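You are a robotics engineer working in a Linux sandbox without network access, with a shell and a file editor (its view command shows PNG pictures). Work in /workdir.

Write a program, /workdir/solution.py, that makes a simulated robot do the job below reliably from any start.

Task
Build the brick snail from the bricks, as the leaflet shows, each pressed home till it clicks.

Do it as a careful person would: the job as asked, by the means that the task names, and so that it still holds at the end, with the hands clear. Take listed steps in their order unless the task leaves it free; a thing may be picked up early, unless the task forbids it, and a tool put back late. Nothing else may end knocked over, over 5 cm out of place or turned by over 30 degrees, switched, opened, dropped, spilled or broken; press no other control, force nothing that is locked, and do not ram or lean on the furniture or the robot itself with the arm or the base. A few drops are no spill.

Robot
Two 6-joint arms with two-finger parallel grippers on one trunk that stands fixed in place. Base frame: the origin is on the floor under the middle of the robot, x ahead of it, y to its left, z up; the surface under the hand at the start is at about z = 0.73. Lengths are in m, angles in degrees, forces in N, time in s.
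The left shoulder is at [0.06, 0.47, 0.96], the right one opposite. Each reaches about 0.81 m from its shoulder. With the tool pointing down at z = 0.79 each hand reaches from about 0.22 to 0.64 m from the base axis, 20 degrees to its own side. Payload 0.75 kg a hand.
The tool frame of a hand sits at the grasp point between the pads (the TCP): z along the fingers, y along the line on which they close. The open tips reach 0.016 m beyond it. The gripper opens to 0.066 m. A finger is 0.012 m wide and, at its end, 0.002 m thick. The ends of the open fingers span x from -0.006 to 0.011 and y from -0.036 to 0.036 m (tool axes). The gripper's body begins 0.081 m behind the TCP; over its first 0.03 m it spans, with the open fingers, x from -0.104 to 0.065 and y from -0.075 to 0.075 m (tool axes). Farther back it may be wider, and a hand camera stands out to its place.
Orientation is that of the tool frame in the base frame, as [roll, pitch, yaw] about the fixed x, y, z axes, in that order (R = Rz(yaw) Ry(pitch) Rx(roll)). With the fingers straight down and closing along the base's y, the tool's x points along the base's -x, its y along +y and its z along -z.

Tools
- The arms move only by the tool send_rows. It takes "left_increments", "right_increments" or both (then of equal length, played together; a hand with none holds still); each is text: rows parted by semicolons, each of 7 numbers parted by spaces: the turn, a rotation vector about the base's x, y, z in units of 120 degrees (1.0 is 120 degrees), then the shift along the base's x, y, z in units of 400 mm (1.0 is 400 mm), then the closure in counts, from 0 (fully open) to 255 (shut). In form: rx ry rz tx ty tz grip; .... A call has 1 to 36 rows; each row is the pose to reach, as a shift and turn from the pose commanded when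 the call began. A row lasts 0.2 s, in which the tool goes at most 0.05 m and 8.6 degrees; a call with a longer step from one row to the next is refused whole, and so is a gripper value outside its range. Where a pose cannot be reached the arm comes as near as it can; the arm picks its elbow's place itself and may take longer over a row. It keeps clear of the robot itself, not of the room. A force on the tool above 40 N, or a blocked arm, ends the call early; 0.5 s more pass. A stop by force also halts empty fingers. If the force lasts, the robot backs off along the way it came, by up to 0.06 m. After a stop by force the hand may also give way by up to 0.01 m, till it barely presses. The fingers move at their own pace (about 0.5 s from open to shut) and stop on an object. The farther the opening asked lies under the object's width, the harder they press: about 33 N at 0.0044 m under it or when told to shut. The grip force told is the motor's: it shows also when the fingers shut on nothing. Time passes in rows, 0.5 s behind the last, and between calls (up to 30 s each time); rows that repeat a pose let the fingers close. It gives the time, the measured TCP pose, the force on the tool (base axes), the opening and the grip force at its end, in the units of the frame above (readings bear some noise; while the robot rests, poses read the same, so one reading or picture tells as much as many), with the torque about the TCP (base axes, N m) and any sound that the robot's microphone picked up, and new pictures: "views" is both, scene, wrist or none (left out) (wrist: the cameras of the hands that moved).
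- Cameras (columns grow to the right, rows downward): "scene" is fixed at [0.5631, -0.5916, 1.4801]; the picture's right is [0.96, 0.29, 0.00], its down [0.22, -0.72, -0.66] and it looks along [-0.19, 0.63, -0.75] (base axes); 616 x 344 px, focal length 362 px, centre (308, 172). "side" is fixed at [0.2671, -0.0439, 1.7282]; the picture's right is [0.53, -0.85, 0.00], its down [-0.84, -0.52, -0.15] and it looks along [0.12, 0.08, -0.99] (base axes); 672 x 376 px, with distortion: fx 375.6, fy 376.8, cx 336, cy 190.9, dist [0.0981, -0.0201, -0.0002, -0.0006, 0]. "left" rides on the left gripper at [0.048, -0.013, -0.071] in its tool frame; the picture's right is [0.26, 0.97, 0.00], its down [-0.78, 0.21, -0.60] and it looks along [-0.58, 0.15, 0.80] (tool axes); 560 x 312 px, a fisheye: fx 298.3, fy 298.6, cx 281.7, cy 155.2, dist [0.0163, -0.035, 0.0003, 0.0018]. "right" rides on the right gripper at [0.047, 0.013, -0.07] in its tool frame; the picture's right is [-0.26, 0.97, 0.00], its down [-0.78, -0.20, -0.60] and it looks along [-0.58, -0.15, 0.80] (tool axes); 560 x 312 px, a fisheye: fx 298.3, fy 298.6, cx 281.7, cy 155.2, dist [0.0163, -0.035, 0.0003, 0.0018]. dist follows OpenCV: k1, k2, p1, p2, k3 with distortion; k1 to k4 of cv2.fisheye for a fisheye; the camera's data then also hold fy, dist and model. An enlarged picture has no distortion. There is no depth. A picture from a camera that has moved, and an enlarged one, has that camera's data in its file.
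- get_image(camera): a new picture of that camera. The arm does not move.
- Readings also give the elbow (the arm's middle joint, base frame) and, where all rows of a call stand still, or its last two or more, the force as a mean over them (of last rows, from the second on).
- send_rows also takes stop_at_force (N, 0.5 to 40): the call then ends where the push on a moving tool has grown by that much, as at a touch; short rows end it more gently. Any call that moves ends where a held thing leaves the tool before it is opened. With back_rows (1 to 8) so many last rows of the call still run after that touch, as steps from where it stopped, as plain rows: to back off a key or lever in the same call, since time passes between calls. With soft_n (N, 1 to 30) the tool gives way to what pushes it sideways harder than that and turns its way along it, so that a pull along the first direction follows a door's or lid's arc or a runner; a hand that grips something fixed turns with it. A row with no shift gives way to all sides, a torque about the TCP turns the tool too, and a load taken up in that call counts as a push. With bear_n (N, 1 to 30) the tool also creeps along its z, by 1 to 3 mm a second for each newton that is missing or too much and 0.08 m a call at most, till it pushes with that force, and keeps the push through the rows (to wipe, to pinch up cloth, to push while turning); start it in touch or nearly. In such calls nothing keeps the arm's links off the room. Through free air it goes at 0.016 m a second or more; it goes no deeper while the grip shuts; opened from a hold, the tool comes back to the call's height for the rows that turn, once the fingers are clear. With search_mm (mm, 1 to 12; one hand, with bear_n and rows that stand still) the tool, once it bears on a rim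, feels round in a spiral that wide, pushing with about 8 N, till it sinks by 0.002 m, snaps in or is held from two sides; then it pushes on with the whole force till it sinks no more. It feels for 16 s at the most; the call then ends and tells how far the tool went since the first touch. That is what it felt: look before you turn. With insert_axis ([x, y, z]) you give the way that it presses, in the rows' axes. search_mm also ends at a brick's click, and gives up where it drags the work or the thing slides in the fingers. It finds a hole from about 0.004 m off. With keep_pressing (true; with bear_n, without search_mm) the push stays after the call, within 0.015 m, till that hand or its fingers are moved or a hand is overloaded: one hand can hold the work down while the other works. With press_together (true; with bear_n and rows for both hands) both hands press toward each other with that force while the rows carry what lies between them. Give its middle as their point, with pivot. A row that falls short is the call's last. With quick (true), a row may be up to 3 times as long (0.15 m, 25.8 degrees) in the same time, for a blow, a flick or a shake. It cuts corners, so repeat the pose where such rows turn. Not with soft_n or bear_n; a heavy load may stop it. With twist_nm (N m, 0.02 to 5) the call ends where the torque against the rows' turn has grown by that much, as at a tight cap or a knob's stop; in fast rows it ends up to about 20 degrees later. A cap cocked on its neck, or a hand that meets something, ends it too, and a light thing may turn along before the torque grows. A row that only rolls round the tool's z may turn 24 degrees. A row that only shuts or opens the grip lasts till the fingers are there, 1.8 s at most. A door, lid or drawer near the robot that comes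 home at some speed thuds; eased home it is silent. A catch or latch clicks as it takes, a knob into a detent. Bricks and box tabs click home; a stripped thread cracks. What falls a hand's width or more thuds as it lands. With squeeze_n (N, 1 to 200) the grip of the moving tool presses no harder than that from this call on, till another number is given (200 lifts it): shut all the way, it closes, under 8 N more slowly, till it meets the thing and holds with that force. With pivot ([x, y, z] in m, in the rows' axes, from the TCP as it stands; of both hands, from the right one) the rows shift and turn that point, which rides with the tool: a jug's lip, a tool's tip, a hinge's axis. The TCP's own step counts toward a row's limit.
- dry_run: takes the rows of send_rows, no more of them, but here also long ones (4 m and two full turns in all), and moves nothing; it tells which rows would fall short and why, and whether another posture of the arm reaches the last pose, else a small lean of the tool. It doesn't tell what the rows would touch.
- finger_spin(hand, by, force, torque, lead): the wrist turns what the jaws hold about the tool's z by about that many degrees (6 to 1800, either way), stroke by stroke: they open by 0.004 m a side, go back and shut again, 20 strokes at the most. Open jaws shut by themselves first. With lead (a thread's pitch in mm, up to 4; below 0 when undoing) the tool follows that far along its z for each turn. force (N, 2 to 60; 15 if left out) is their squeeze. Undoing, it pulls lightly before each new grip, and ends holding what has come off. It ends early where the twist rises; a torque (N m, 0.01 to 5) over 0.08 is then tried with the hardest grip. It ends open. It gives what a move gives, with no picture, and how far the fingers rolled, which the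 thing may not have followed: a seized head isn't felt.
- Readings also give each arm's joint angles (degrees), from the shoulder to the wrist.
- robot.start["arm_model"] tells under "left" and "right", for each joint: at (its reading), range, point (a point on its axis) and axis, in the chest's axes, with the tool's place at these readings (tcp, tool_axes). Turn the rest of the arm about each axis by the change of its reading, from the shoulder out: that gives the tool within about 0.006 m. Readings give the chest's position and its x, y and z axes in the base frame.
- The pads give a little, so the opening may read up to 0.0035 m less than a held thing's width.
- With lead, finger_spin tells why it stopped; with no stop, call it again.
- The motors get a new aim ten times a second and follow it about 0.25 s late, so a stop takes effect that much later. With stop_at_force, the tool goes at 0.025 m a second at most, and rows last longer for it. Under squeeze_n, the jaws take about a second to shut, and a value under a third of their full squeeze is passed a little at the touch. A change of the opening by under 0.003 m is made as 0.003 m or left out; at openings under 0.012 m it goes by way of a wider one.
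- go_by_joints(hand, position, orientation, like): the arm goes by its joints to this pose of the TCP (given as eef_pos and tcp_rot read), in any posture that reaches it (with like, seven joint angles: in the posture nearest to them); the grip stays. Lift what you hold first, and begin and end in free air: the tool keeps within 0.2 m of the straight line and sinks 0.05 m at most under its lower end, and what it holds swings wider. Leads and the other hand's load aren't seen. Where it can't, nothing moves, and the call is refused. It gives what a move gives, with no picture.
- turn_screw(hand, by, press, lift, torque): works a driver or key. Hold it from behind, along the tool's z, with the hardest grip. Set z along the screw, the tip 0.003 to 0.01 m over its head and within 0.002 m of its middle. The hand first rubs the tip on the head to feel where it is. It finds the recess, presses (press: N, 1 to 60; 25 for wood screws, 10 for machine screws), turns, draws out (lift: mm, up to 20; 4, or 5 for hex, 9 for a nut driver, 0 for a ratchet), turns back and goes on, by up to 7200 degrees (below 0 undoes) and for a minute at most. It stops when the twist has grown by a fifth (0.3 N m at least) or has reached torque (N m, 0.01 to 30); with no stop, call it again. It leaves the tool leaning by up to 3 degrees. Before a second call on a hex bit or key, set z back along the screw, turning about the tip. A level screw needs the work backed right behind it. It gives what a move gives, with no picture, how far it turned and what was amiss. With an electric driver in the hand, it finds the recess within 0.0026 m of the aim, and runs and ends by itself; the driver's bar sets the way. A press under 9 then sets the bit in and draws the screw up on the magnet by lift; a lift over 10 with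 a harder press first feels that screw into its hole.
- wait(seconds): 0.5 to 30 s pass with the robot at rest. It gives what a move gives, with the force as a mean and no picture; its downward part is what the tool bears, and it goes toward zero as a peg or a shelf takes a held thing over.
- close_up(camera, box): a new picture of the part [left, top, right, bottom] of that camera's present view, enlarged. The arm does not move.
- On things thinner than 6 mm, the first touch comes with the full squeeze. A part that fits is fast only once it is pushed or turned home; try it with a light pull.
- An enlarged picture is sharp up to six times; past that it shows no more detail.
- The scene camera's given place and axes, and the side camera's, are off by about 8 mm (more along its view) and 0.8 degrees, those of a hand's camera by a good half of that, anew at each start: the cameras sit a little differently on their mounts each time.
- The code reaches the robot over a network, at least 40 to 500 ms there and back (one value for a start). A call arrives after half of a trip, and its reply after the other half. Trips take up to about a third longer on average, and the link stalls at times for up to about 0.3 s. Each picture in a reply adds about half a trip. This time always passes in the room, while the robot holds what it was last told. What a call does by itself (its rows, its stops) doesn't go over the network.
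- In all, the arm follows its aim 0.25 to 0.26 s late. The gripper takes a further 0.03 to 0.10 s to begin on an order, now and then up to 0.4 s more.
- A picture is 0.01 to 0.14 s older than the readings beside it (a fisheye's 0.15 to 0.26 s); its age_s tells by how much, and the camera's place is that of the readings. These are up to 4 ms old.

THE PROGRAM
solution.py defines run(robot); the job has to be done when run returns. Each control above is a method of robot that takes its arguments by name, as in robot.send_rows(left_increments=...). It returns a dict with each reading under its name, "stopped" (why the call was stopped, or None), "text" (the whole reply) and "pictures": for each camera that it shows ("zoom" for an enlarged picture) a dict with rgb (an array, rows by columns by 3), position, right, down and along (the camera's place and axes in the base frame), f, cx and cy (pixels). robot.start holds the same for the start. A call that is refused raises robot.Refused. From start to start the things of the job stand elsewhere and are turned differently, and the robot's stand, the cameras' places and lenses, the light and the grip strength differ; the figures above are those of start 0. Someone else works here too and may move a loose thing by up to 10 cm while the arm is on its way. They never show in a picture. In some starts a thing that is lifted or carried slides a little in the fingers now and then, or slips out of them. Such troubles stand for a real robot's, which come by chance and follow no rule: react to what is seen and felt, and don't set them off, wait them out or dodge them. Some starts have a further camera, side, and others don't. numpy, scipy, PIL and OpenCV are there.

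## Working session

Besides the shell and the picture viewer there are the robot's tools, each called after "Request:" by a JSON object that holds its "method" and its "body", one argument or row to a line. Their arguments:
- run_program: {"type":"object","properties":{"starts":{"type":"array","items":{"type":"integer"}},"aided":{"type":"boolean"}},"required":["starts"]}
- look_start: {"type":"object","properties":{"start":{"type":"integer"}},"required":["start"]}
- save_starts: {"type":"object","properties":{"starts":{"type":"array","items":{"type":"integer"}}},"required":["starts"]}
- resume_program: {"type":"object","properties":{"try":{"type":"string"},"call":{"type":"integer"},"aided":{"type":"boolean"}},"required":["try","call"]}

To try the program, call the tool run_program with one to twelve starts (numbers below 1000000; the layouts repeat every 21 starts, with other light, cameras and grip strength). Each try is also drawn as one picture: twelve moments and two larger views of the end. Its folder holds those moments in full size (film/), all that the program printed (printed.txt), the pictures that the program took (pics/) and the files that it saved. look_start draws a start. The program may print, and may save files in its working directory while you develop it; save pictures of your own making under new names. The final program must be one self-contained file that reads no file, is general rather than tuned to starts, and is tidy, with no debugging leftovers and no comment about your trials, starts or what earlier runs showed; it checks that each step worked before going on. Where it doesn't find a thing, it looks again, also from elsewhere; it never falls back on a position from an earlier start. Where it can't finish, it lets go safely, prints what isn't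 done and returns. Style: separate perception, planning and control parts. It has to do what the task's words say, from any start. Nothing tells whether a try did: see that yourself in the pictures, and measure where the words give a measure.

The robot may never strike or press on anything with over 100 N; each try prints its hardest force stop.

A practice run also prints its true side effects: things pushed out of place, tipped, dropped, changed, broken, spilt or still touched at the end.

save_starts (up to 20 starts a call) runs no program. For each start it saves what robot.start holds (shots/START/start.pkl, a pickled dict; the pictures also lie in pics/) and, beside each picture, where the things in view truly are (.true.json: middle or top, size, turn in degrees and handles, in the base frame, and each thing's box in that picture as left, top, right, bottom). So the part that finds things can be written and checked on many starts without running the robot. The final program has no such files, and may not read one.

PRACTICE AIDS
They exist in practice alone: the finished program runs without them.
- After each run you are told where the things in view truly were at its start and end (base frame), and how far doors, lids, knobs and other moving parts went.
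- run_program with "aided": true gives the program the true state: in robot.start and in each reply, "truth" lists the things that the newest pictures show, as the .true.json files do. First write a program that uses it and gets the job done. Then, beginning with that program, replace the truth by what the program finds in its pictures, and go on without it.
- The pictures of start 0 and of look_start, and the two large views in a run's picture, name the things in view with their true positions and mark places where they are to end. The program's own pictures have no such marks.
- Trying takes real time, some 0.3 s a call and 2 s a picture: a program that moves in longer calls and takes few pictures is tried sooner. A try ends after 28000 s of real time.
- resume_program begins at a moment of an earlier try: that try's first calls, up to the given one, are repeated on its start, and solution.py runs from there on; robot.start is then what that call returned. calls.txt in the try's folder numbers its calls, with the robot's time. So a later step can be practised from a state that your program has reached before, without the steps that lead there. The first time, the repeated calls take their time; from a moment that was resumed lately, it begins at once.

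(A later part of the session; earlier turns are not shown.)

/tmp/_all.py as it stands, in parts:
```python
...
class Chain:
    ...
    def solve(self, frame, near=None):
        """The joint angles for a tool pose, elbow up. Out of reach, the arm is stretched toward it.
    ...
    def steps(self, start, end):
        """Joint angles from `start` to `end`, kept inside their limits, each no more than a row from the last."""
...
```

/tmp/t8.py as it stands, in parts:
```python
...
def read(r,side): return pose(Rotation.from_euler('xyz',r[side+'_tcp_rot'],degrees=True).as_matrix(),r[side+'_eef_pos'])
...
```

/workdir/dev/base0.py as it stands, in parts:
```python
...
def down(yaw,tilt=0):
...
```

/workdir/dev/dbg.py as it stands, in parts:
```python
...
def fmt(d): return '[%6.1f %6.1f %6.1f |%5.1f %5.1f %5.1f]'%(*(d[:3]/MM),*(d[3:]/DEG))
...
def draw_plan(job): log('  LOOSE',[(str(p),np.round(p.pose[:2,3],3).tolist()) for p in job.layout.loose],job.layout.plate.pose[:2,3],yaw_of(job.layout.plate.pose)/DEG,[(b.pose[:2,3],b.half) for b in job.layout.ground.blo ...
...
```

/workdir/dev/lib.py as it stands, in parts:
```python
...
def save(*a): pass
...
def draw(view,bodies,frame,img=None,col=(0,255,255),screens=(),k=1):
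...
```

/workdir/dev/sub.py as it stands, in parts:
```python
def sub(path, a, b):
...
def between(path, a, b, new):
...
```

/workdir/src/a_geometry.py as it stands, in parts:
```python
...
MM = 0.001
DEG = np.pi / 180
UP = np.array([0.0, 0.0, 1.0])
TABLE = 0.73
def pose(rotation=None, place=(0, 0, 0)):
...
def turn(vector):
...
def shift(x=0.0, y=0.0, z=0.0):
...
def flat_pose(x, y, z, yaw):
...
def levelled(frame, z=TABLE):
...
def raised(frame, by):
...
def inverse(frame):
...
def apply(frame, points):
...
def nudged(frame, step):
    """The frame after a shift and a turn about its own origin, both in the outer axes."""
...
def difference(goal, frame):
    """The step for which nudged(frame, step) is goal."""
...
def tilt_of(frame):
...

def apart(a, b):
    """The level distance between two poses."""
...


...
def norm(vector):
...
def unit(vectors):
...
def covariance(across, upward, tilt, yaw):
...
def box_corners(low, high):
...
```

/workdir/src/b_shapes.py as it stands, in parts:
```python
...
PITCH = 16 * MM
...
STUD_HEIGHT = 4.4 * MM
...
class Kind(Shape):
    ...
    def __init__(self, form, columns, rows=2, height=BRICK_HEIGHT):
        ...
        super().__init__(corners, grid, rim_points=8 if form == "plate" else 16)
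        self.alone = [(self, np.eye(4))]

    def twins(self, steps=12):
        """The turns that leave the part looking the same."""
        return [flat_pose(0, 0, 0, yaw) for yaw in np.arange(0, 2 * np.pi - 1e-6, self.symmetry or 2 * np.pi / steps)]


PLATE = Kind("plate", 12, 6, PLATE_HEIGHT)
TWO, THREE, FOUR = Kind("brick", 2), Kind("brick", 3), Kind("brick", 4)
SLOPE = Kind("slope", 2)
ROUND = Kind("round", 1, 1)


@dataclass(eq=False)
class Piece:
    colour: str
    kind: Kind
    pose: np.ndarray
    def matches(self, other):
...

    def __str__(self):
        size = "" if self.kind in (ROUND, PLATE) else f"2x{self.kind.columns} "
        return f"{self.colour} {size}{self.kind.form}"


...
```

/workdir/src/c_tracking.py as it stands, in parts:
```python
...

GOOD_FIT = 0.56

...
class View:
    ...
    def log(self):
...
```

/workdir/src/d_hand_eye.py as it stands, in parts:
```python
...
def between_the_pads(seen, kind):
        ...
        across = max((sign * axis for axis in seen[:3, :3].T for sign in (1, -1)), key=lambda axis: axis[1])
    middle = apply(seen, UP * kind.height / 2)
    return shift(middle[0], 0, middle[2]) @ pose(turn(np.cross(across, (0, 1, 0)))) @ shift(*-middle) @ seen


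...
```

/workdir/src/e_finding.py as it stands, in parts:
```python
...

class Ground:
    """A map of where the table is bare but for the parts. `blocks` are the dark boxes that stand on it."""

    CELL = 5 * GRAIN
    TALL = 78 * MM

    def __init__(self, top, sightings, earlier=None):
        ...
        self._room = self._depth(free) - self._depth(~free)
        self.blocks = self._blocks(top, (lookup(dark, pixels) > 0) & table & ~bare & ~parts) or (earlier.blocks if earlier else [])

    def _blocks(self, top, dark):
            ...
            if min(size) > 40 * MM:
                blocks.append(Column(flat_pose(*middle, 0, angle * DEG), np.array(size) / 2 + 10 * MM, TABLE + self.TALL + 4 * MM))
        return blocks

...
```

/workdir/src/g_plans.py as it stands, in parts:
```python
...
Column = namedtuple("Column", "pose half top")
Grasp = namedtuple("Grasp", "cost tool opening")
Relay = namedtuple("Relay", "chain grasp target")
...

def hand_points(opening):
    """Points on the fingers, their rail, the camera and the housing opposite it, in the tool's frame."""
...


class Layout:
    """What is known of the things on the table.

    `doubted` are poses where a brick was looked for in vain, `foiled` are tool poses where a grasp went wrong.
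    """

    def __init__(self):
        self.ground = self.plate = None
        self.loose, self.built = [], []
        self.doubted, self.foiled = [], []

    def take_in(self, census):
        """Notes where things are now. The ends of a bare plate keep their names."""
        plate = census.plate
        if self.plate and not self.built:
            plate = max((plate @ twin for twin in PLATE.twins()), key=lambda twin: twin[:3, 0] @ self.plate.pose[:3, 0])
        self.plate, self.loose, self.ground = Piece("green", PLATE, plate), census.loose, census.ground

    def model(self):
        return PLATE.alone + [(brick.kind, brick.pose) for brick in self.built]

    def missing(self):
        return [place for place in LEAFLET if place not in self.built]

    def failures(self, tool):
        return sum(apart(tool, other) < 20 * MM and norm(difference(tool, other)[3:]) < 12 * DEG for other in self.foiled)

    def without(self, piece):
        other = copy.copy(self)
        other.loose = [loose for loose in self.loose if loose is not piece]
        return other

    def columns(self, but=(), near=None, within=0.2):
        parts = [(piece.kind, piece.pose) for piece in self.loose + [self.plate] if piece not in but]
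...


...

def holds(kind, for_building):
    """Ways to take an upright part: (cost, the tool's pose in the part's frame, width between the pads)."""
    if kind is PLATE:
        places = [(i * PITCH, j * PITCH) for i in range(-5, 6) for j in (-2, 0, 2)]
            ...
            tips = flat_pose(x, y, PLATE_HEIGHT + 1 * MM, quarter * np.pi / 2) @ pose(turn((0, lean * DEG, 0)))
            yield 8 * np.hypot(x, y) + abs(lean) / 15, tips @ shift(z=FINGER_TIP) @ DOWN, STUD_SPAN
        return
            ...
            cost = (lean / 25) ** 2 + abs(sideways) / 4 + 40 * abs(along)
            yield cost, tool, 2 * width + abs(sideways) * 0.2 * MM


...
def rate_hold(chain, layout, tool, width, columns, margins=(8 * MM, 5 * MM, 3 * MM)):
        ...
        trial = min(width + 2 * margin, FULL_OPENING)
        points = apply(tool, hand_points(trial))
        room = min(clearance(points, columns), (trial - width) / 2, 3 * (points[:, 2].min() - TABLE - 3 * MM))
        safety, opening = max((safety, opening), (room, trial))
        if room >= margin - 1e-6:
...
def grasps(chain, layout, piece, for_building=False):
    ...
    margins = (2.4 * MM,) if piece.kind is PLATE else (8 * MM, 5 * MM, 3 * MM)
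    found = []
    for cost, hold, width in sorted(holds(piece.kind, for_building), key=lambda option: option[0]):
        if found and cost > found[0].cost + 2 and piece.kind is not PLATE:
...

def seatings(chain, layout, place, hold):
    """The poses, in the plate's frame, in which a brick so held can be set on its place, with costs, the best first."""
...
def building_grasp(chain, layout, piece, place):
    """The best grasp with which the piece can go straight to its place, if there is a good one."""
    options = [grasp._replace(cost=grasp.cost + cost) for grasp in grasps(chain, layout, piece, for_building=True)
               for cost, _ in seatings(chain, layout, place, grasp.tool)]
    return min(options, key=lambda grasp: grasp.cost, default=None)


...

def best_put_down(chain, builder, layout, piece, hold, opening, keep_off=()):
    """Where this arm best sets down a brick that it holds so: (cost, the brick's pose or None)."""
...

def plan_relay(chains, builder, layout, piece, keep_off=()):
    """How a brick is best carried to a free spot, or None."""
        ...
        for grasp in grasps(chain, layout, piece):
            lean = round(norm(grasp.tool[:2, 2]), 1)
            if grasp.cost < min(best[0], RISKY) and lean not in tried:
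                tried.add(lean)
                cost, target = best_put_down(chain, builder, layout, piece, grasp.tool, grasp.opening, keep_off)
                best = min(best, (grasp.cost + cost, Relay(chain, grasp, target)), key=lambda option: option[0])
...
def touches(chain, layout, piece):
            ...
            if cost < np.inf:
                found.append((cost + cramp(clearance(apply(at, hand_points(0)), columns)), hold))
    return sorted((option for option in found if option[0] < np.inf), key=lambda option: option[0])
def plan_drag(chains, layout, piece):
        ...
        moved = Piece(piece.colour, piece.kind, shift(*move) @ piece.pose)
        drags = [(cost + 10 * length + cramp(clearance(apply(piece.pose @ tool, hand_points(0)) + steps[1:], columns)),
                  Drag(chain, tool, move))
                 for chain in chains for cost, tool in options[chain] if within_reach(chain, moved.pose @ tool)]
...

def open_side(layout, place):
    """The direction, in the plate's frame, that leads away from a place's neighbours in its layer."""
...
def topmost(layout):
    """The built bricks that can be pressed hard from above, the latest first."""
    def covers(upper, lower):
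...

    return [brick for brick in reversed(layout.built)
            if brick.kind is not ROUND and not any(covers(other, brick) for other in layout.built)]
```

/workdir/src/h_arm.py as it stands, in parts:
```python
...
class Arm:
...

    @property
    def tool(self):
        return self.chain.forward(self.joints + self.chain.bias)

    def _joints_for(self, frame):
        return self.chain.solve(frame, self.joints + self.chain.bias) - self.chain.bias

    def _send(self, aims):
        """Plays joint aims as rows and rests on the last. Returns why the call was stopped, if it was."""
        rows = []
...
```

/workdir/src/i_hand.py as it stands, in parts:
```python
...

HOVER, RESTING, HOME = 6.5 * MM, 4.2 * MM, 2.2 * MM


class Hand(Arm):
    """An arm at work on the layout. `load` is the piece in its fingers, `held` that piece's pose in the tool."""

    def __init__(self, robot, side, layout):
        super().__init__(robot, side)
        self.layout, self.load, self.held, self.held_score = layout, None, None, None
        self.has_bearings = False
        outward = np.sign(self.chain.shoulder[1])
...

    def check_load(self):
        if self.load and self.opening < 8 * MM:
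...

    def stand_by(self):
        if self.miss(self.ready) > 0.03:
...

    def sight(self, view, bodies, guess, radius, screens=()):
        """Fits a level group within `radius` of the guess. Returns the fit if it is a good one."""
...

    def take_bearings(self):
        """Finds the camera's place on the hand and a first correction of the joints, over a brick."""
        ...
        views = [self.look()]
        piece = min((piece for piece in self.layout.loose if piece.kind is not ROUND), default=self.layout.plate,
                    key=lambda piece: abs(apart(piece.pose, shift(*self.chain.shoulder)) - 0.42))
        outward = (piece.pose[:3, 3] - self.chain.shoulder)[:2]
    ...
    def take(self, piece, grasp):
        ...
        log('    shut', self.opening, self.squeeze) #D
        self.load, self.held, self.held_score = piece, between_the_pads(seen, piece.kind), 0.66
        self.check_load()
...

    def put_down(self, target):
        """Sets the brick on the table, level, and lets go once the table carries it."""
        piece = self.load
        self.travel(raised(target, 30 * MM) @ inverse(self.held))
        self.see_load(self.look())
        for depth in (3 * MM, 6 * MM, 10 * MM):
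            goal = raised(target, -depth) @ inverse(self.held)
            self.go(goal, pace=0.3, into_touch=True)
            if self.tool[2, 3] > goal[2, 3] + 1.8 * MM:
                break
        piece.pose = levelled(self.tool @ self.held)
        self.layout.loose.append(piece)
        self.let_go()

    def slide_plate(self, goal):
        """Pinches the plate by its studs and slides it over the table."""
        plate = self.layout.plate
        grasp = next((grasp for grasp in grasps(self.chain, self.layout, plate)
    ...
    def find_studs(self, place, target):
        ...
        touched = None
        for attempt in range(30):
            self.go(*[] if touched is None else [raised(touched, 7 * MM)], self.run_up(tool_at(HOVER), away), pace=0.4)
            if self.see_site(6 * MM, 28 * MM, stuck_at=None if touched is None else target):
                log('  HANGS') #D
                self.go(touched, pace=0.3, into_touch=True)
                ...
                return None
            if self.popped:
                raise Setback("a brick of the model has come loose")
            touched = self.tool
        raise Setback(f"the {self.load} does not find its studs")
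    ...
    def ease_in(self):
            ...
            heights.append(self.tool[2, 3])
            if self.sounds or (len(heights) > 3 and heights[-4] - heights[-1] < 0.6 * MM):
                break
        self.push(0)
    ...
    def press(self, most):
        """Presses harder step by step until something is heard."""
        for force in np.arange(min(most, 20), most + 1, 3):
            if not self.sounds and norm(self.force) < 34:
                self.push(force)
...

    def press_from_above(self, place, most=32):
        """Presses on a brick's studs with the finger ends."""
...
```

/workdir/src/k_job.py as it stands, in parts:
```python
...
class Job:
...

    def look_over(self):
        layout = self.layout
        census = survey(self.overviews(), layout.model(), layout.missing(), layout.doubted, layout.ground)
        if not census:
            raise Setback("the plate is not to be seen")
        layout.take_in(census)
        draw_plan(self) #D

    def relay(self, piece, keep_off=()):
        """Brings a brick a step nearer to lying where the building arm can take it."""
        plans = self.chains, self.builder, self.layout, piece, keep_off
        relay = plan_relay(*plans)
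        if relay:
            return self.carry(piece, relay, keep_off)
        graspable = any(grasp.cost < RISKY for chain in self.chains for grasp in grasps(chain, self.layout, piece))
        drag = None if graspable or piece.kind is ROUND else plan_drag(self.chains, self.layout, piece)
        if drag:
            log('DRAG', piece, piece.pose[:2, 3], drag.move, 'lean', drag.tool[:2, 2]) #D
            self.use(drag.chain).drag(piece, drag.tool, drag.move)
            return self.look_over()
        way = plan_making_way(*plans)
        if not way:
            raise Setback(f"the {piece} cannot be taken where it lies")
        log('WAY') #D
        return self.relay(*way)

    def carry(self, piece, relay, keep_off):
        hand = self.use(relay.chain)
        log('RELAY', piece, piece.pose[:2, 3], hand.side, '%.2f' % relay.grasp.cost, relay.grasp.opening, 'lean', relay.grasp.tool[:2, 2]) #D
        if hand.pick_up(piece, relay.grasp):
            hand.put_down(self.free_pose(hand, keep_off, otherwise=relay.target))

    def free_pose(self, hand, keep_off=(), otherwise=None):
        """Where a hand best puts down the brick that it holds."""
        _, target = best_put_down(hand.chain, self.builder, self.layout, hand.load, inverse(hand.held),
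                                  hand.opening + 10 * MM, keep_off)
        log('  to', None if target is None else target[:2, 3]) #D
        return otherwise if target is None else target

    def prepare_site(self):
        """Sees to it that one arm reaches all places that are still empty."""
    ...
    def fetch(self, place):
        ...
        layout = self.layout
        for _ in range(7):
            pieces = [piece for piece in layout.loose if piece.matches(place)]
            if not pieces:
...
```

View /tmp/m.png

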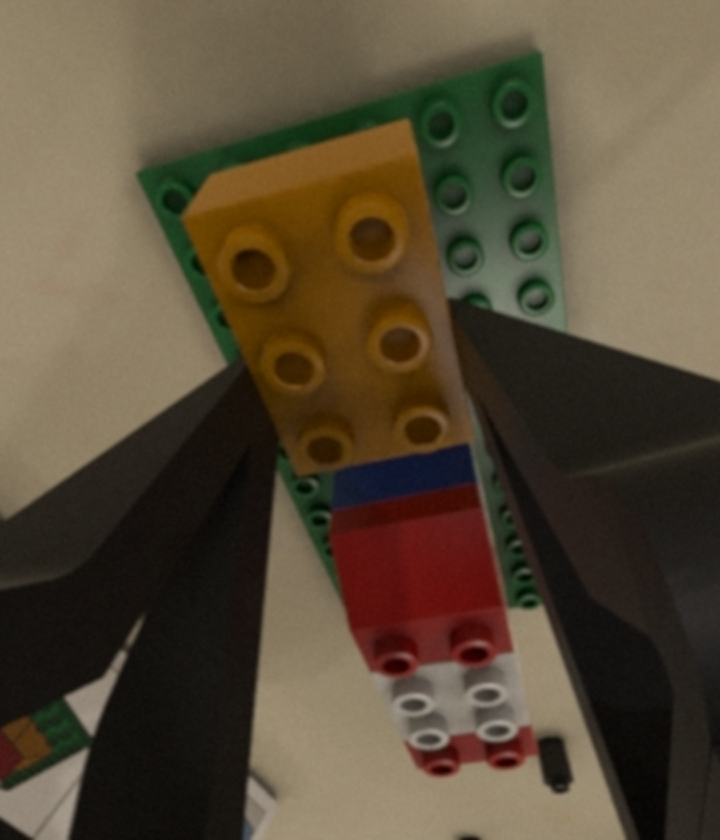

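```bash
cd /workdir; cp -r src /tmp/src_033; cat dev/sub.py; cat > /tmp/ed.py <<'EOF'
exec(open('/workdir/dev/sub.py').read())
A,B,Cc,D,E,G,H,I,K=('src/'+n for n in('a_geometry.py','b_shapes.py','c_tracking.py','d_hand_eye.py','e_finding.py','g_plans.py','h_arm.py','i_hand.py','k_job.py'))
# ---- shapes
sub(B,'''        self.alone = [(self, np.eye(4))]
''','''        self.alone = [(self, np.eye(4))]
        self.outline = np.r_[self.corners, self.point]
''')
sub(B,'''self.symmetry or 2 * np.pi / steps)]
''','''self.symmetry or 2 * np.pi / steps)]

    def resting(self, rotation):
        """The pose in which the part, so turned, stands on the plane z = 0 with its middle over the origin."""
        points = self.outline @ rotation.T
        low, high = points.min(0), points.max(0)
        return pose(rotation, (*-(low + high)[:2] / 2, -low[2]))

    def rests(self):
        """The poses in which a brick can come to lie on the plane z = 0."""
        others = [(-90, 0), (0, -90), (0, 140)] if self.form == "slope" else [(180, 0)] + [(0, 90)] * (self.columns > 2)
        return [self.resting(turn((x * DEG, y * DEG, 0))) for x, y in [(0, 0), (90, 0)] + others]
''')
sub(B,'''    def __str__(self):
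        size''','''    @property
    def astray(self):
        """Whether it lies in any other way than upright on the table."""
        return not np.allclose(self.pose[2], (0, 0, 1, TABLE), atol=1e-4)

    def __str__(self):
        size''')
sub(A,'''def apart(a, b):''','''def toppled(frame):
    return tilt_of(frame) > 40 * DEG


def apart(a, b):''')
sub(Cc,'GOOD_FIT = 0.56','GOOD_FIT, FAIR_FIT = 0.56, 0.48')
sub(D,'middle = apply(seen, UP * kind.height / 2)','middle = apply(seen, UP * (kind.height + STUD_HEIGHT) / 2)')
# ---- planning
sub(G,'''Grasp = namedtuple("Grasp", "cost tool opening")''','''Hold = namedtuple("Hold", "cost tool width rest", defaults=[np.eye(4)])
Grasp = namedtuple("Grasp", "cost tool opening rest")''')
between(G,'def hand_points(opening):','class Layout:','''def hand_body():
    """Points on the fingers' rail, the camera and the housing opposite it, in the tool's frame."""
    rail = [(x, y, z) for x, z in ((-38, -99), (-28, -81), (-7, -81), (14, -81), (28, -99)) for y in range(-75, 76, 15)]
    camera = [(x, y, z) for x, z in ((30, -80), (45, -69), (55, -69), (65, -78)) for y in (-24, -8, 8, 24)]
    housing = [(x, y, z) for x, z in ((-60, -114), (-82, -104), (-104, -96), (-114, -114)) for y in (-22, 0, 22)]
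    return MM * np.array(rail + camera + housing)


HAND_BODY = hand_body()
FINGER = MM * np.array([(share * (6 + 0.34 * min(h, 56)), side * (2.5 + 0.43 * min(h, 56)), 16 - h)
                        for h in (0, 4, 8, 12, 18, 26, 36, 46, 56, 66, 76, 86) for share in (-1, -0.5, 0, 0.5, 1) for side in (0, 1)])


def hand_points(opening):
    return np.concatenate([*on_fingers(FINGER, opening), HAND_BODY])


def hand_room(tool, opening, columns, moves=np.zeros(3)):
    """The room that the hand has at this pose and on these moves from it. Its body is less surely placed than its fingers."""
    points = apply(tool, hand_points(opening)) + moves
    fingers, body = np.split(points, [-len(HAND_BODY)], axis=-2)
    return min(clearance(fingers, columns), (clearance(body, columns) - 4 * MM) / 2, 3 * (points[..., 2].min() - TABLE - 3 * MM))


''')
between(G,'class Layout:','    def model(self):','''class Layout:
    """What is known of the things on the table.

    `doubted` are poses where a brick was looked for in vain, `foiled` are tool poses where a grasp went wrong,
    and `lost` is a brick that has got away, at its last known pose.
    """

    def __init__(self):
        self.ground = self.plate = self.lost = None
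        self.loose, self.built = [], []
        self.doubted, self.foiled = [], []

    def take_in(self, census):
        """Notes where things are now. The ends of a bare plate keep their names."""
        plate = census.plate
        if self.plate and not self.built:
            plate = max((plate @ twin for twin in PLATE.twins()), key=lambda twin: twin[:3, 0] @ self.plate.pose[:3, 0])
        self.plate, self.loose, self.ground = Piece("green", PLATE, plate), census.loose + self.strays(), census.ground

    def lose(self, piece, frame):
        self.loose, self.lost = self.without(piece).loose, Piece(piece.colour, piece.kind, frame)

    def strays(self):
        return [piece for piece in self.loose if piece.astray]

    def unprovided(self, pieces):
        """The empty places that are left when each of these pieces has been given one."""
        places = self.missing()
        for piece in pieces:
            places.remove(next(filter(piece.matches, places)))
        return places

''')
between(G,'def holds(kind, for_building):','    if kind is PLATE:','''def holds(kind, for_building):
    """Ways to take an upright part, with the tool's pose in the part's frame."""
''')
sub(G,'''yield 8 * np.hypot(x, y) + abs(lean) / 15, tips @ shift(z=FINGER_TIP) @ DOWN, STUD_SPAN''','''yield Hold(8 * np.hypot(x, y) + abs(lean) / 15, tips @ shift(z=FINGER_TIP) @ DOWN, STUD_SPAN)''')
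sub(G,'''            yield cost, tool, 2 * width + abs(sideways) * 0.2 * MM
''','''            yield Hold(cost, tool, 2 * width + abs(sideways) * 0.2 * MM)


def righting_holds(kind, frame):
    """Ways to take a brick that lies toppled at this pose, each with the rest in which it is then set down.

    Leaning one way to take it and the other way to let go, the hand turns it by up to a quarter turn about the
    line on which the fingers close. A brick that can only be taken by its top and bottom is first stood on end.
    """
    up = frame[2, :3]
    x, y, z = np.eye(3)
    sides = [twin[:3, 1] for twin in kind.twins(24)] if kind is ROUND else [y, -y] + [x, -x] * (kind in (TWO, THREE))
    level = [(axis, z) for axis in sides if abs(axis @ up) < (0.2 if kind is ROUND else 0.6)]
    for axis, wanted in level or [(z, x), (-z, x)]:
        now, extent = unit(up - (up @ axis) * axis), kind.outline @ axis
        core = np.r_[kind.studs.mean(0)[:2], kind.height / 2]
        core += ((extent.min() + extent.max()) / 2 - core @ axis) * axis
        angle = np.arctan2(axis @ np.cross(now, wanted), now @ wanted)
        turns = [np.clip(way, -90 * DEG, 90 * DEG) for way in (angle, angle - np.copysign(2 * np.pi, angle)) if abs(way) < 200 * DEG]
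        ways = [(3 * abs(share - 0.5), share * way, way) for way in turns for share in (0.33, 0.42, 0.5, 0.58, 0.67)]
        ways += [(2.1 + abs(lean) / 40, lean * DEG, 0) for lean in (0, -15, 15, -30, 30)]
        for (cost, lean, way), short in itertools.product(ways, (-3 * MM, 0, 3 * MM)):
            back, then = turn(lean * axis) @ now, turn(way * axis) @ now
            tool = pose(np.array([np.cross(back, axis), axis, -back]).T, core + (short + FINGER_TIP) * back)
            yield Hold(cost + 100 * (short + 3 * MM), tool, np.ptp(extent), kind.resting(np.array([axis, np.cross(then, axis), then])))
''')
between(G,'''        points = apply(tool, hand_points(trial))''','''        safety, opening = max''','''        room = min(hand_room(tool, trial, columns), (trial - width) / 2)
''')
between(G,'''    found = []
    for cost, hold, width in sorted(holds''','def seatings','''    options = righting_holds(piece.kind, piece.pose) if toppled(piece.pose) else holds(piece.kind, for_building)
    found = []
    for hold in sorted(options, key=lambda hold: hold.cost):
        if found and hold.cost > found[0].cost + 2 and piece.kind is not PLATE:
            break
        extra, opening = rate_hold(chain, layout, piece.pose @ hold.tool, hold.width, columns, margins)
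        if extra < np.inf:
            found = sorted(found + [Grasp(hold.cost + extra, hold.tool, opening, hold.rest)], key=lambda grasp: grasp.cost)
    return found


''')
sub(G,'''    options = [grasp._replace(cost=grasp.cost + cost) for grasp in grasps(chain, layout, piece, for_building=True)
               for cost, _ in seatings(chain, layout, place, grasp.tool)]
    return min(options, key=lambda grasp: grasp.cost, default=None)
''','''    if toppled(piece.pose):
        return None
    options = [grasp._replace(cost=grasp.cost + cost) for grasp in grasps(chain, layout, piece, for_building=True)
               for cost, _ in seatings(chain, layout, place, grasp.tool)]
    return min(options, key=lambda grasp: grasp.cost, default=None)


def next_holds(builder, layout, piece, rest):
    """The holds with which the building arm could go on with a brick that rests so."""
    if toppled(rest):
        return [hold for hold in righting_holds(piece.kind, rest) if hold.cost < 0.35]
    place, options = next(filter(piece.matches, layout.missing())), list(holds(piece.kind, for_building=True))
    return [hold for hold in options if seatings(builder, layout, place, hold.tool)] or options
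''')
between(G,'def best_put_down(','def plan_relay','''def best_put_down(chain, builder, layout, piece, grasp, keep_off=()):
    """Where this arm best sets down a brick that it holds so: (cost, the brick's pose or None)."""
    best = np.inf, None
    lean, again = norm((grasp.rest @ grasp.tool)[:2, 2]), next_holds(builder, layout, piece, grasp.rest)
    for cost, spot in free_spots(chain, builder, layout, piece, keep_off):
        if cost > best[0]:
            break
        if norm((spot - chain.shoulder)[:2]) > PICK_REACH + chain.tool * lean + 0.02:
            continue
        columns = layout.columns([piece], shift(*spot))
        for yaw in range(0, 360, 20):
            target = flat_pose(*spot, yaw * DEG) @ grasp.rest
            extra, _ = rate_hold(chain, layout, target @ grasp.tool, grasp.opening - 10 * MM, columns, (5 * MM,))
            if cost + extra < best[0]:
                extra += min(hold.cost + rate_hold(builder, layout, target @ hold.tool, hold.width, columns)[0] for hold in again)
                best = min(best, (cost + extra, target), key=lambda option: option[0])
    return best


''')
sub(G,'''            lean = round(norm(grasp.tool[:2, 2]), 1)
''','''            lean = round(norm((grasp.rest @ grasp.tool)[:2, 2]), 1)
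''')
sub(G,'piece, grasp.tool, grasp.opening, keep_off)','piece, grasp, keep_off)')
sub(G,'cramp(clearance(apply(at, hand_points(0)), columns))','cramp(hand_room(at, 0, columns))')
sub(G,'cramp(clearance(apply(piece.pose @ tool, hand_points(0)) + steps[1:], columns)),\n                  Drag(chain, tool, move))','cramp(hand_room(piece.pose @ tool, 0, columns, steps[1:])), Drag(chain, tool, move))')
sub(G,'''    """The built bricks that can be pressed hard from above, the latest first."""''','''    """The built bricks that can be pressed from above, the latest first."""''')
sub(G,'''    return [brick for brick in reversed(layout.built)
            if brick.kind is not ROUND and not any(covers(other, brick) for other in layout.built)]''','''    return [brick for brick in reversed(layout.built) if not any(covers(other, brick) for other in layout.built)]''')
sub(G,'''def open_side(''','''def viewpoints(chains, layout, spot):
    """Two ways, as (chain, tool pose), to look at a spot on the table from near by and from opposite sides."""
    tops = [column.top for column in layout.columns() if level_gaps(spot, column) < 0.11]
    height = max(tops + [STUD_LEVEL]) + 65 * MM
    options = []
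    for chain, yaw in itertools.product(chains, np.arange(12) * 30 * DEG):
        tool = flat_pose(*spot[:2], height, yaw) @ shift(-0.8 * (height - TABLE)) @ DOWN
        if within_reach(chain, tool):
            options.append((strain(chain, tool), chain, tool))
    found = []
    for _ in range(min(len(options), 2)):
        found.append(min(options, key=lambda option: option[0] + sum(
            2 * tool[:3, 0] @ option[2][:3, 0] + (chain is not option[1]) for chain, tool in found))[1:])
    return found


def open_side(''')
sub(E,'np.array(size) / 2 + 10 * MM, TABLE + self.TALL + 4 * MM','np.array(size) / 2 + 6 * MM, TABLE + self.TALL + 2 * MM')
sub(E,'''    """A map of where the table is bare but for the parts. `blocks` are the dark boxes that stand on it."""''','''    """A map of where the table is bare but for the parts.

    `blocks` are the dark boxes that stand on it, `litter` are the spots where something small and unknown lies.
    """''')
sub(E,'''        self.blocks = self._blocks(top''','''        _, _, sizes, middles = cv2.connectedComponentsWithStats((table & ~smooth & ~parts).astype(np.uint8))
        small = (sizes[:, 4] * self.CELL ** 2 > (14 * MM) ** 2) & (sizes[:, 2:4].max(1) * self.CELL < 0.11)
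        self.litter = [self.grid[round(row), round(column)] for column, row in middles[small]]
        self.blocks = self._blocks(top''')
sub(E,'''class Ground:''','''def stray_guesses(view, kind, spot, columns):
    """Poses round a spot, on the table or on the columns, at which the edges of a brick fit; the best first."""
    guesses = []
    for step in itertools.product(np.arange(-2, 3) * 32 * MM, repeat=2):
        middle = spot + (*step, 0)
        corners = middle + box_corners((-12 * MM, -12 * MM, 0), (12 * MM, 12 * MM, 0))
        for level in set(np.max([np.where(level_gaps(corners, c) < 0, c.top, TABLE) for c in columns], axis=0).round(3)):
            centre = np.r_[middle[:2], level + 15 * MM]
            if not view.shows(view.pixels(centre)):
                continue
            search = Search(view, centre, 17 * MM, norm(kind.half) + 30 * MM, GRAIN)
            for rest in kind.rests():
                yaws = np.arange(0, 2 * np.pi if abs(rest[2, 2]) < 0.9 else kind.symmetry or DEG, min(3 * MM / kind.half[0], 12 * DEG))
                tries = [search.best(kind.alone, flat_pose(*centre[:2], level, yaw) @ rest, most=120) for yaw in yaws]
                guesses.append(max(tries, key=lambda found: found[0]))
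    return [guess for _, guess in sorted(guesses, key=lambda found: -found[0])]


def find_stray(view, piece, spot, model, plate):
    """Looks round a spot for a brick that may lie anyhow. Returns its pose or None.

    `plate` is the model's pose in the camera's frame. What a guess would hide of the model counts against it.
    """
    kind, best = piece.kind, (12, None)
    screens = [(shape, plate @ at) for shape, at in model]
    unscreened = evidence(view, model, plate)
    for guess in stray_guesses(view, kind, spot, [column_of(shape, view.frame @ at) for shape, at in screens])[:30]:
        seen = inverse(view.frame) @ guess
        for slack in (4 * MM, 2 * MM, 1 * MM):
            fit = refine(view, kind.alone, seen, slack, (seen, spread(seen, 6 * MM, 6 * MM, 8 * DEG, 8 * DEG)), screens)
            seen = fit.pose
        weight = evidence(view, kind.alone, seen, screens) + evidence(view, model, plate, [(kind, seen)]) - unscreened
        find_stray.all.append((weight, fit, norm(tint_of(view, kind, seen) - TINTS[piece.colour]) if fit.count else 9)) #D
        if fit.score > FAIR_FIT and weight > best[0] and norm(tint_of(view, kind, seen) - TINTS[piece.colour]) < 0.6:
            best = weight, view.frame @ seen
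    return best[1]
find_stray.all = [] #D


class Ground:''')
# ---- hand
sub(I,'''HOVER, RESTING, HOME = 6.5 * MM, 4.2 * MM, 2.2 * MM
''','''HOVER, RESTING, HOME = 6.5 * MM, 4.2 * MM, 2.2 * MM
LEVEL = covariance(10 * MM, 0.5 * MM, 0.1 * DEG, 5 * DEG)
ANYHOW = covariance(10 * MM, 5 * MM, 6 * DEG, 8 * DEG)
''')
sub(I,'''    """An arm at work on the layout. `load` is the piece in its fingers, `held` that piece's pose in the tool."""''','''    """An arm at work on the layout.

    `load` is the piece in its fingers, `held` that piece's pose in the tool, `rest` the way it is to be set down.
    """''')
sub(I,'''        self.layout, self.load, self.held, self.held_score = layout, None, None, None
''','''        self.layout = layout
        self.load = self.held = self.held_score = self.rest = None
''')
between(I,'    def check_load(self):','    def stand_by(self):','''    @property
    def empty(self):
        return self.opening < 8 * MM

    def check_load(self):
        if self.load and self.empty:
            raise Setback(f"the {self.load} is not in the hand")

''')
between(I,'    def sight(self','    def take_bearings','''    def sight(self, view, bodies, guess, radius, screens=(), unsure=LEVEL):
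        """Fits a group within `radius` of the guess. Returns the fit if it is good enough."""
        kind, fits = bodies[0][0], []
        turnable = radius > 10 * MM and (kind.symmetry or toppled(guess))
        yaws = np.arange(-2, 3) * min(5 * DEG, 2 * MM / kind.half[0]) if turnable else [0]
        for rise, view.glare in ((0, 0), (0, GLARE), (6 * MM, GLARE), (-6 * MM, GLARE)):
            middle = raised(guess, rise)
            search = Search(view, apply(middle, UP * (kind.height + 2 * MM)), radius, norm(kind.half) + 25 * MM, GRAIN)
            tries = [search.best(bodies, nudged(middle, np.r_[0, 0, 0, UP * yaw]), screens) for yaw in yaws]
            fit = self.measure(view, bodies, max(tries, key=lambda found: found[0])[1], unsure, 3 * MM, screens)
            fit = self.measure(view, bodies, view.frame @ fit.pose, unsure, 1 * MM, screens)
            if kind is PLATE and radius > PITCH / 2:
                counted = count_studs(view, bodies, fit.pose, guess, screens)
                fit = self.measure(view, bodies, view.frame @ counted, unsure, 1 * MM, screens)
            log('    sight', kind.form, kind.columns, 'rise', rise, '%.2f %.2f n%d' % (fit.score, fit.stud_score, fit.count), fmt(difference(view.frame @ fit.pose, guess))) #D
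            if fit.count > 30 and fit.score > GOOD_FIT:
                return fit
            if fit.count > 30 and fit.score > FAIR_FIT and (fit.stud_score > 0.6 or toppled(guess)):
                fits.append(fit)
        fits or save(draw(view, bodies, fit.pose), 'lost') #D
        return max(fits, key=lambda fit: fit.score, default=None)

    def locate(self, piece, radius):
        """Looks for a piece and notes where it is, with what lies next to it. Returns the view and its pose in that."""
        view = self.look()
        if piece.astray and piece.kind is not PLATE:
            return self.locate_stray(view, piece, radius)
        bodies = self.layout.model() if piece.kind is PLATE else piece.kind.alone
        fit = self.sight(view, bodies, piece.pose, radius)
        if not fit:
            self.layout.doubted.append(piece.pose)
            raise Setback(f"the {piece} is not where it was seen")
        save(draw(view, bodies, fit.pose), 'locate') #D
        self.learn(view, fit, piece.pose, covariance(8 * MM, 0.3 * MM, 0.05 * DEG, 1.5 * DEG))
        found = levelled(view.frame @ fit.pose, piece.pose[2, 3])
        moved = found[:3, 3] - piece.pose[:3, 3]
        piece.pose = found
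        for other in self.layout.loose:
            if other is not piece and apart(other.pose, found) < norm(other.kind.half) + norm(piece.kind.half) + 30 * MM:
                other.pose = shift(*moved) @ other.pose
        return view, fit.pose

    def locate_stray(self, view, piece, radius):
        model, plate = self.layout.model(), self.see_model(view)
        fit = self.sight(view, piece.kind.alone, piece.pose, radius, [(kind, plate @ at) for kind, at in model], ANYHOW)
        if not fit:
            self.layout.lose(piece, piece.pose)
            raise Setback(f"the {piece} does not lie as it was seen")
        save(draw(view, piece.kind.alone, fit.pose), 'stray') #D
        piece.pose = view.frame @ fit.pose
        return view, fit.pose

    def see_model(self, view):
        """The plate's pose in a view, as seen if enough of it shows and else as reckoned."""
        model, plate = self.layout.model(), self.layout.plate
        shows = len(edges_in_sight(view, model, inverse(view.frame) @ plate.pose).point) > 400
        fit = shows and self.sight(view, model, plate.pose, 20 * MM)
        if fit:
            self.learn(view, fit, plate.pose, covariance(8 * MM, 0.3 * MM, 0.05 * DEG, 1.5 * DEG))
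            plate.pose = view.frame @ fit.pose
        return inverse(view.frame) @ plate.pose

    def look_for(self, piece, spot, viewpoint):
        """Looks round a spot for a brick like this one that is not among the known ones. Returns its pose or None."""
        self.grip(FULL_OPENING)
        self.travel(viewpoint)
        view = self.look()
        plate, view.glare = self.see_model(view), 0
        dump_view(self, view, piece, spot, plate) #D
        for other in self.layout.loose:
            view.block(apply(inverse(view.frame) @ other.pose, other.kind.outline), grow=8)
        found = find_stray(view, piece, spot, self.layout.model(), plate)
        log('  SEEK', piece, spot, None if found is None else (found[:3, 3], found[2, :3])); save(draw(view, piece.kind.alone, np.eye(4) if found is None else inverse(view.frame) @ found), 'seek') #D
        return found

''')
sub(I,'''piece for piece in self.layout.loose if piece.kind is not ROUND), default=self.layout.plate,
                    key=''','''piece for piece in self.layout.loose if piece.kind is not ROUND and not piece.astray),
                    default=self.layout.plate, key=''')
sub(I,'''self.load, self.held, self.held_score = piece, between_the_pads(seen, piece.kind), 0.66''','''self.load, self.held, self.held_score, self.rest = piece, between_the_pads(seen, piece.kind), 0.66, grasp.rest''')
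between(I,'    def put_down(self','    def slide_plate','''    def put_down(self, target):
        """Sets the brick on the table and lets go once the table carries it."""
        piece = self.load
        self.travel(raised(target, 30 * MM) @ inverse(self.held))
        with suppress(Setback):
            self.see_load(self.look())
        for depth in (3 * MM, 6 * MM, 10 * MM):
            goal = raised(target, -depth) @ inverse(self.held)
            self.go(goal, pace=0.3, into_touch=True)
            if self.tool[2, 3] > goal[2, 3] + 1.8 * MM:
                break
        self.check_load()
        piece.pose = self.tool @ self.held if toppled(target) else levelled(self.tool @ self.held)
        self.layout.loose = self.layout.without(piece).loose + [piece]
        self.let_go()

''')
sub(I,'''        for attempt in range(30):
''','''        for attempt in range(30):
            if self.popped:
                raise Setback("a brick of the model has come loose")
''')
sub(I,'''            if self.popped:
                raise Setback("a brick of the model has come loose")
            touched''','''            touched''')
sub(I,'''            if self.sounds or (len(heights) > 3 and heights[-4] - heights[-1] < 0.6 * MM):
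                break''','''            stuck = len(heights) > 3 and heights[-4] - heights[-1] < 0.6 * MM
            if self.sounds or stuck or heights[0] - heights[-1] > 7 * MM:
                break''')
sub(I,'''        for force in np.arange(min(most, 20), most + 1, 3):
            if not self.sounds and norm(self.force) < 34:''','''        floor = self.tool[2, 3] - 9 * MM
        for force in np.arange(min(most, 20), most + 1, 3):
            if not self.sounds and norm(self.force) < 34 and self.tool[2, 3] > floor:''')
src=open(I).read();i=src.index('    def press_from_above(self')
open(I,'w').write(src[:i]+'''    def go_over(self, place):
        """Goes above a built brick. Returns the tool's pose, in the plate's frame, for pressing on its studs."""
        plate = self.layout.plate
        holds = [shift(*pressing_spot(place)) @ twin @ shift(z=FINGER_TIP) @ DOWN
                 for twin in (ROUND if place.kind is ROUND else FOUR).twins()]
        hold = min(holds, key=lambda hold: norm(self.chain.solve(plate.pose @ hold) - self.joints))
        self.travel(raised(plate.pose @ hold, 30 * MM))
        return hold

    def press_from_above(self, place, most=32):
        """Presses on a brick's studs with the finger ends."""
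        plate = self.layout.plate
        self.grip(0 if place.kind is ROUND else PITCH - 2 * MM)
        hold = self.go_over(place)
        self.locate(plate, 12 * MM)
        self.settle(raised(plate.pose @ hold, 9 * MM), 1.8 * MM)
        self.sounds = ""
        self.go(raised(plate.pose @ hold, -1 * MM), pace=0.2, into_touch=True)
        if place.kind is ROUND:
            self.ease_in()
        else:
            self.press(most)
        self.go(raised(self.tool, 30 * MM), pace=0.5)

    def inspect(self, place):
        """How far a built brick stands above its place; infinitely far if it is not seen there."""
        self.grip(FULL_OPENING)
        if self.miss(raised(self.layout.plate.pose @ place.pose, 60 * MM)) > 20 * MM:
            self.go_over(place)
        view, plate = self.locate(self.layout.plate, 12 * MM)
        return misfit(view, self.layout.model(), plate, place)
''')
# ---- job
between(K,'    def look_over(self):','    def relay(self','''    def look_over(self):
        """Finds the plate and the loose bricks anew. A brick that does not show is sought from near by."""
        layout = self.layout
        census = survey(self.overviews(), layout.model(), layout.unprovided(layout.strays()), layout.doubted, layout.ground)
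        if not census:
            raise Setback("the plate is not to be seen")
        layout.take_in(census)
        draw_plan(self) #D

    def seek(self, piece, spots):
        """Looks from near by round these spots for a brick like this, lying anyhow. Returns whether one was found."""
        layout = self.layout
        for spot in (np.r_[spot[:2], TABLE] for spot in spots):
            for chain, viewpoint in viewpoints(self.chains, layout, spot):
                found = self.use(chain).look_for(piece, spot, viewpoint)
                if found is not None:
                    return self.take_back(Piece(piece.colour, piece.kind, found))
        return False

    def take_back(self, piece):
        """Counts a brick that was found again among the built ones if it sits on its studs, else among the loose."""
        layout = self.layout
        place = layout.missing()[0]
        sideways, height = min(offset_from(layout.plate.pose @ place.pose @ twin, piece.pose, place.kind) for twin in place.kind.twins())
        if piece.matches(place) and sideways < 2 * MM and height < HOME:
            layout.built.append(place)
            self.unsure.append(place)
        else:
            if tilt_of(piece.pose) < 8 * DEG and piece.pose[2, 3] < TABLE + 6 * MM:
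                piece.pose = levelled(piece.pose)
            layout.loose.append(piece)
        return True

    def recover(self):
        """After a setback: frees the hands, and finds the brick that got away or else everything anew."""
        self.free_hands()
        lost, self.layout.lost = self.layout.lost, None
        if not (lost and self.seek(lost, [lost.pose[:3, 3]])):
            self.look_over()

''')
sub(K,'''        """Finds the plate and the loose bricks anew. A brick that does not show is sought from near by."""
''','''        """Finds the plate and the upright bricks anew."""
''')
sub(K,'if graspable or piece.kind is ROUND else','if graspable or piece.kind is ROUND or piece.astray else')
sub(K,'''        _, target = best_put_down(hand.chain, self.builder, self.layout, hand.load, inverse(hand.held),
                                  hand.opening + 10 * MM, keep_off)''','''        grasp = Grasp(0, inverse(hand.held), hand.opening + 10 * MM, hand.rest)
        _, target = best_put_down(hand.chain, self.builder, self.layout, hand.load, grasp, keep_off)''')
between(K,'''        for _ in range(7):
            pieces''','''            options = [''','''        for _ in range(9):
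            self.mend()
            if place in layout.built:
                return None
            pieces = [piece for piece in layout.loose if piece.matches(place)]
            if not pieces:
                raise Setback(f"no loose {place} is to be seen")
''')
EOF
echo
```

```text
def sub(path, a, b):
    path='/workdir/'+path
    s=open(path).read()
    assert s.count(a)==1, (path,a,s.count(a))
    open(path,'w').write(s.replace(a,b))
def between(path, a, b, new):
    path='/workdir/'+path
    s=open(path).read()
    assert s.count(a)==1, (path,a,s.count(a))
    i=s.index(a); j=s.index(b,i+1) if b else len(s)
    open(path,'w').write(s[:i]+new+s[j:])
```

```bash
cd /workdir && wc -l src/*.py && diff -r src /tmp/src_033 && echo same && wc -l /tmp/ed.py && cat dev/sub.py && cat dev/mk.sh
```

```text
   108 src/a_geometry.py
   147 src/b_shapes.py
   238 src/c_tracking.py
   116 src/d_hand_eye.py
   281 src/e_finding.py
    73 src/f_kinematics.py
   372 src/g_plans.py
   263 src/h_arm.py
   321 src/i_hand.py
   216 src/k_job.py
  2135 total
same
482 /tmp/ed.py
def sub(path, a, b):
    path='/workdir/'+path
    s=open(path).read()
    assert s.count(a)==1, (path,a,s.count(a))
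    open(path,'w').write(s.replace(a,b))
def between(path, a, b, new):
    path='/workdir/'+path
    s=open(path).read()
    assert s.count(a)==1, (path,a,s.count(a))
    i=s.index(a); j=s.index(b,i+1) if b else len(s)
    open(path,'w').write(s[:i]+new+s[j:])
#!/bin/bash
# usage: mk.sh [extra files]  -> solution.py = sources + debug helpers + extras ; mk.sh final -> clean
cd /workdir
if [ "$1" = final ]; then cat src/[a-y]_*.py | grep -v '#D$' > solution.py; else cat src/[a-y]_*.py dev/dbg.py "$@" > solution.py; fi
python3 -m py_compile solution.py && echo built
```

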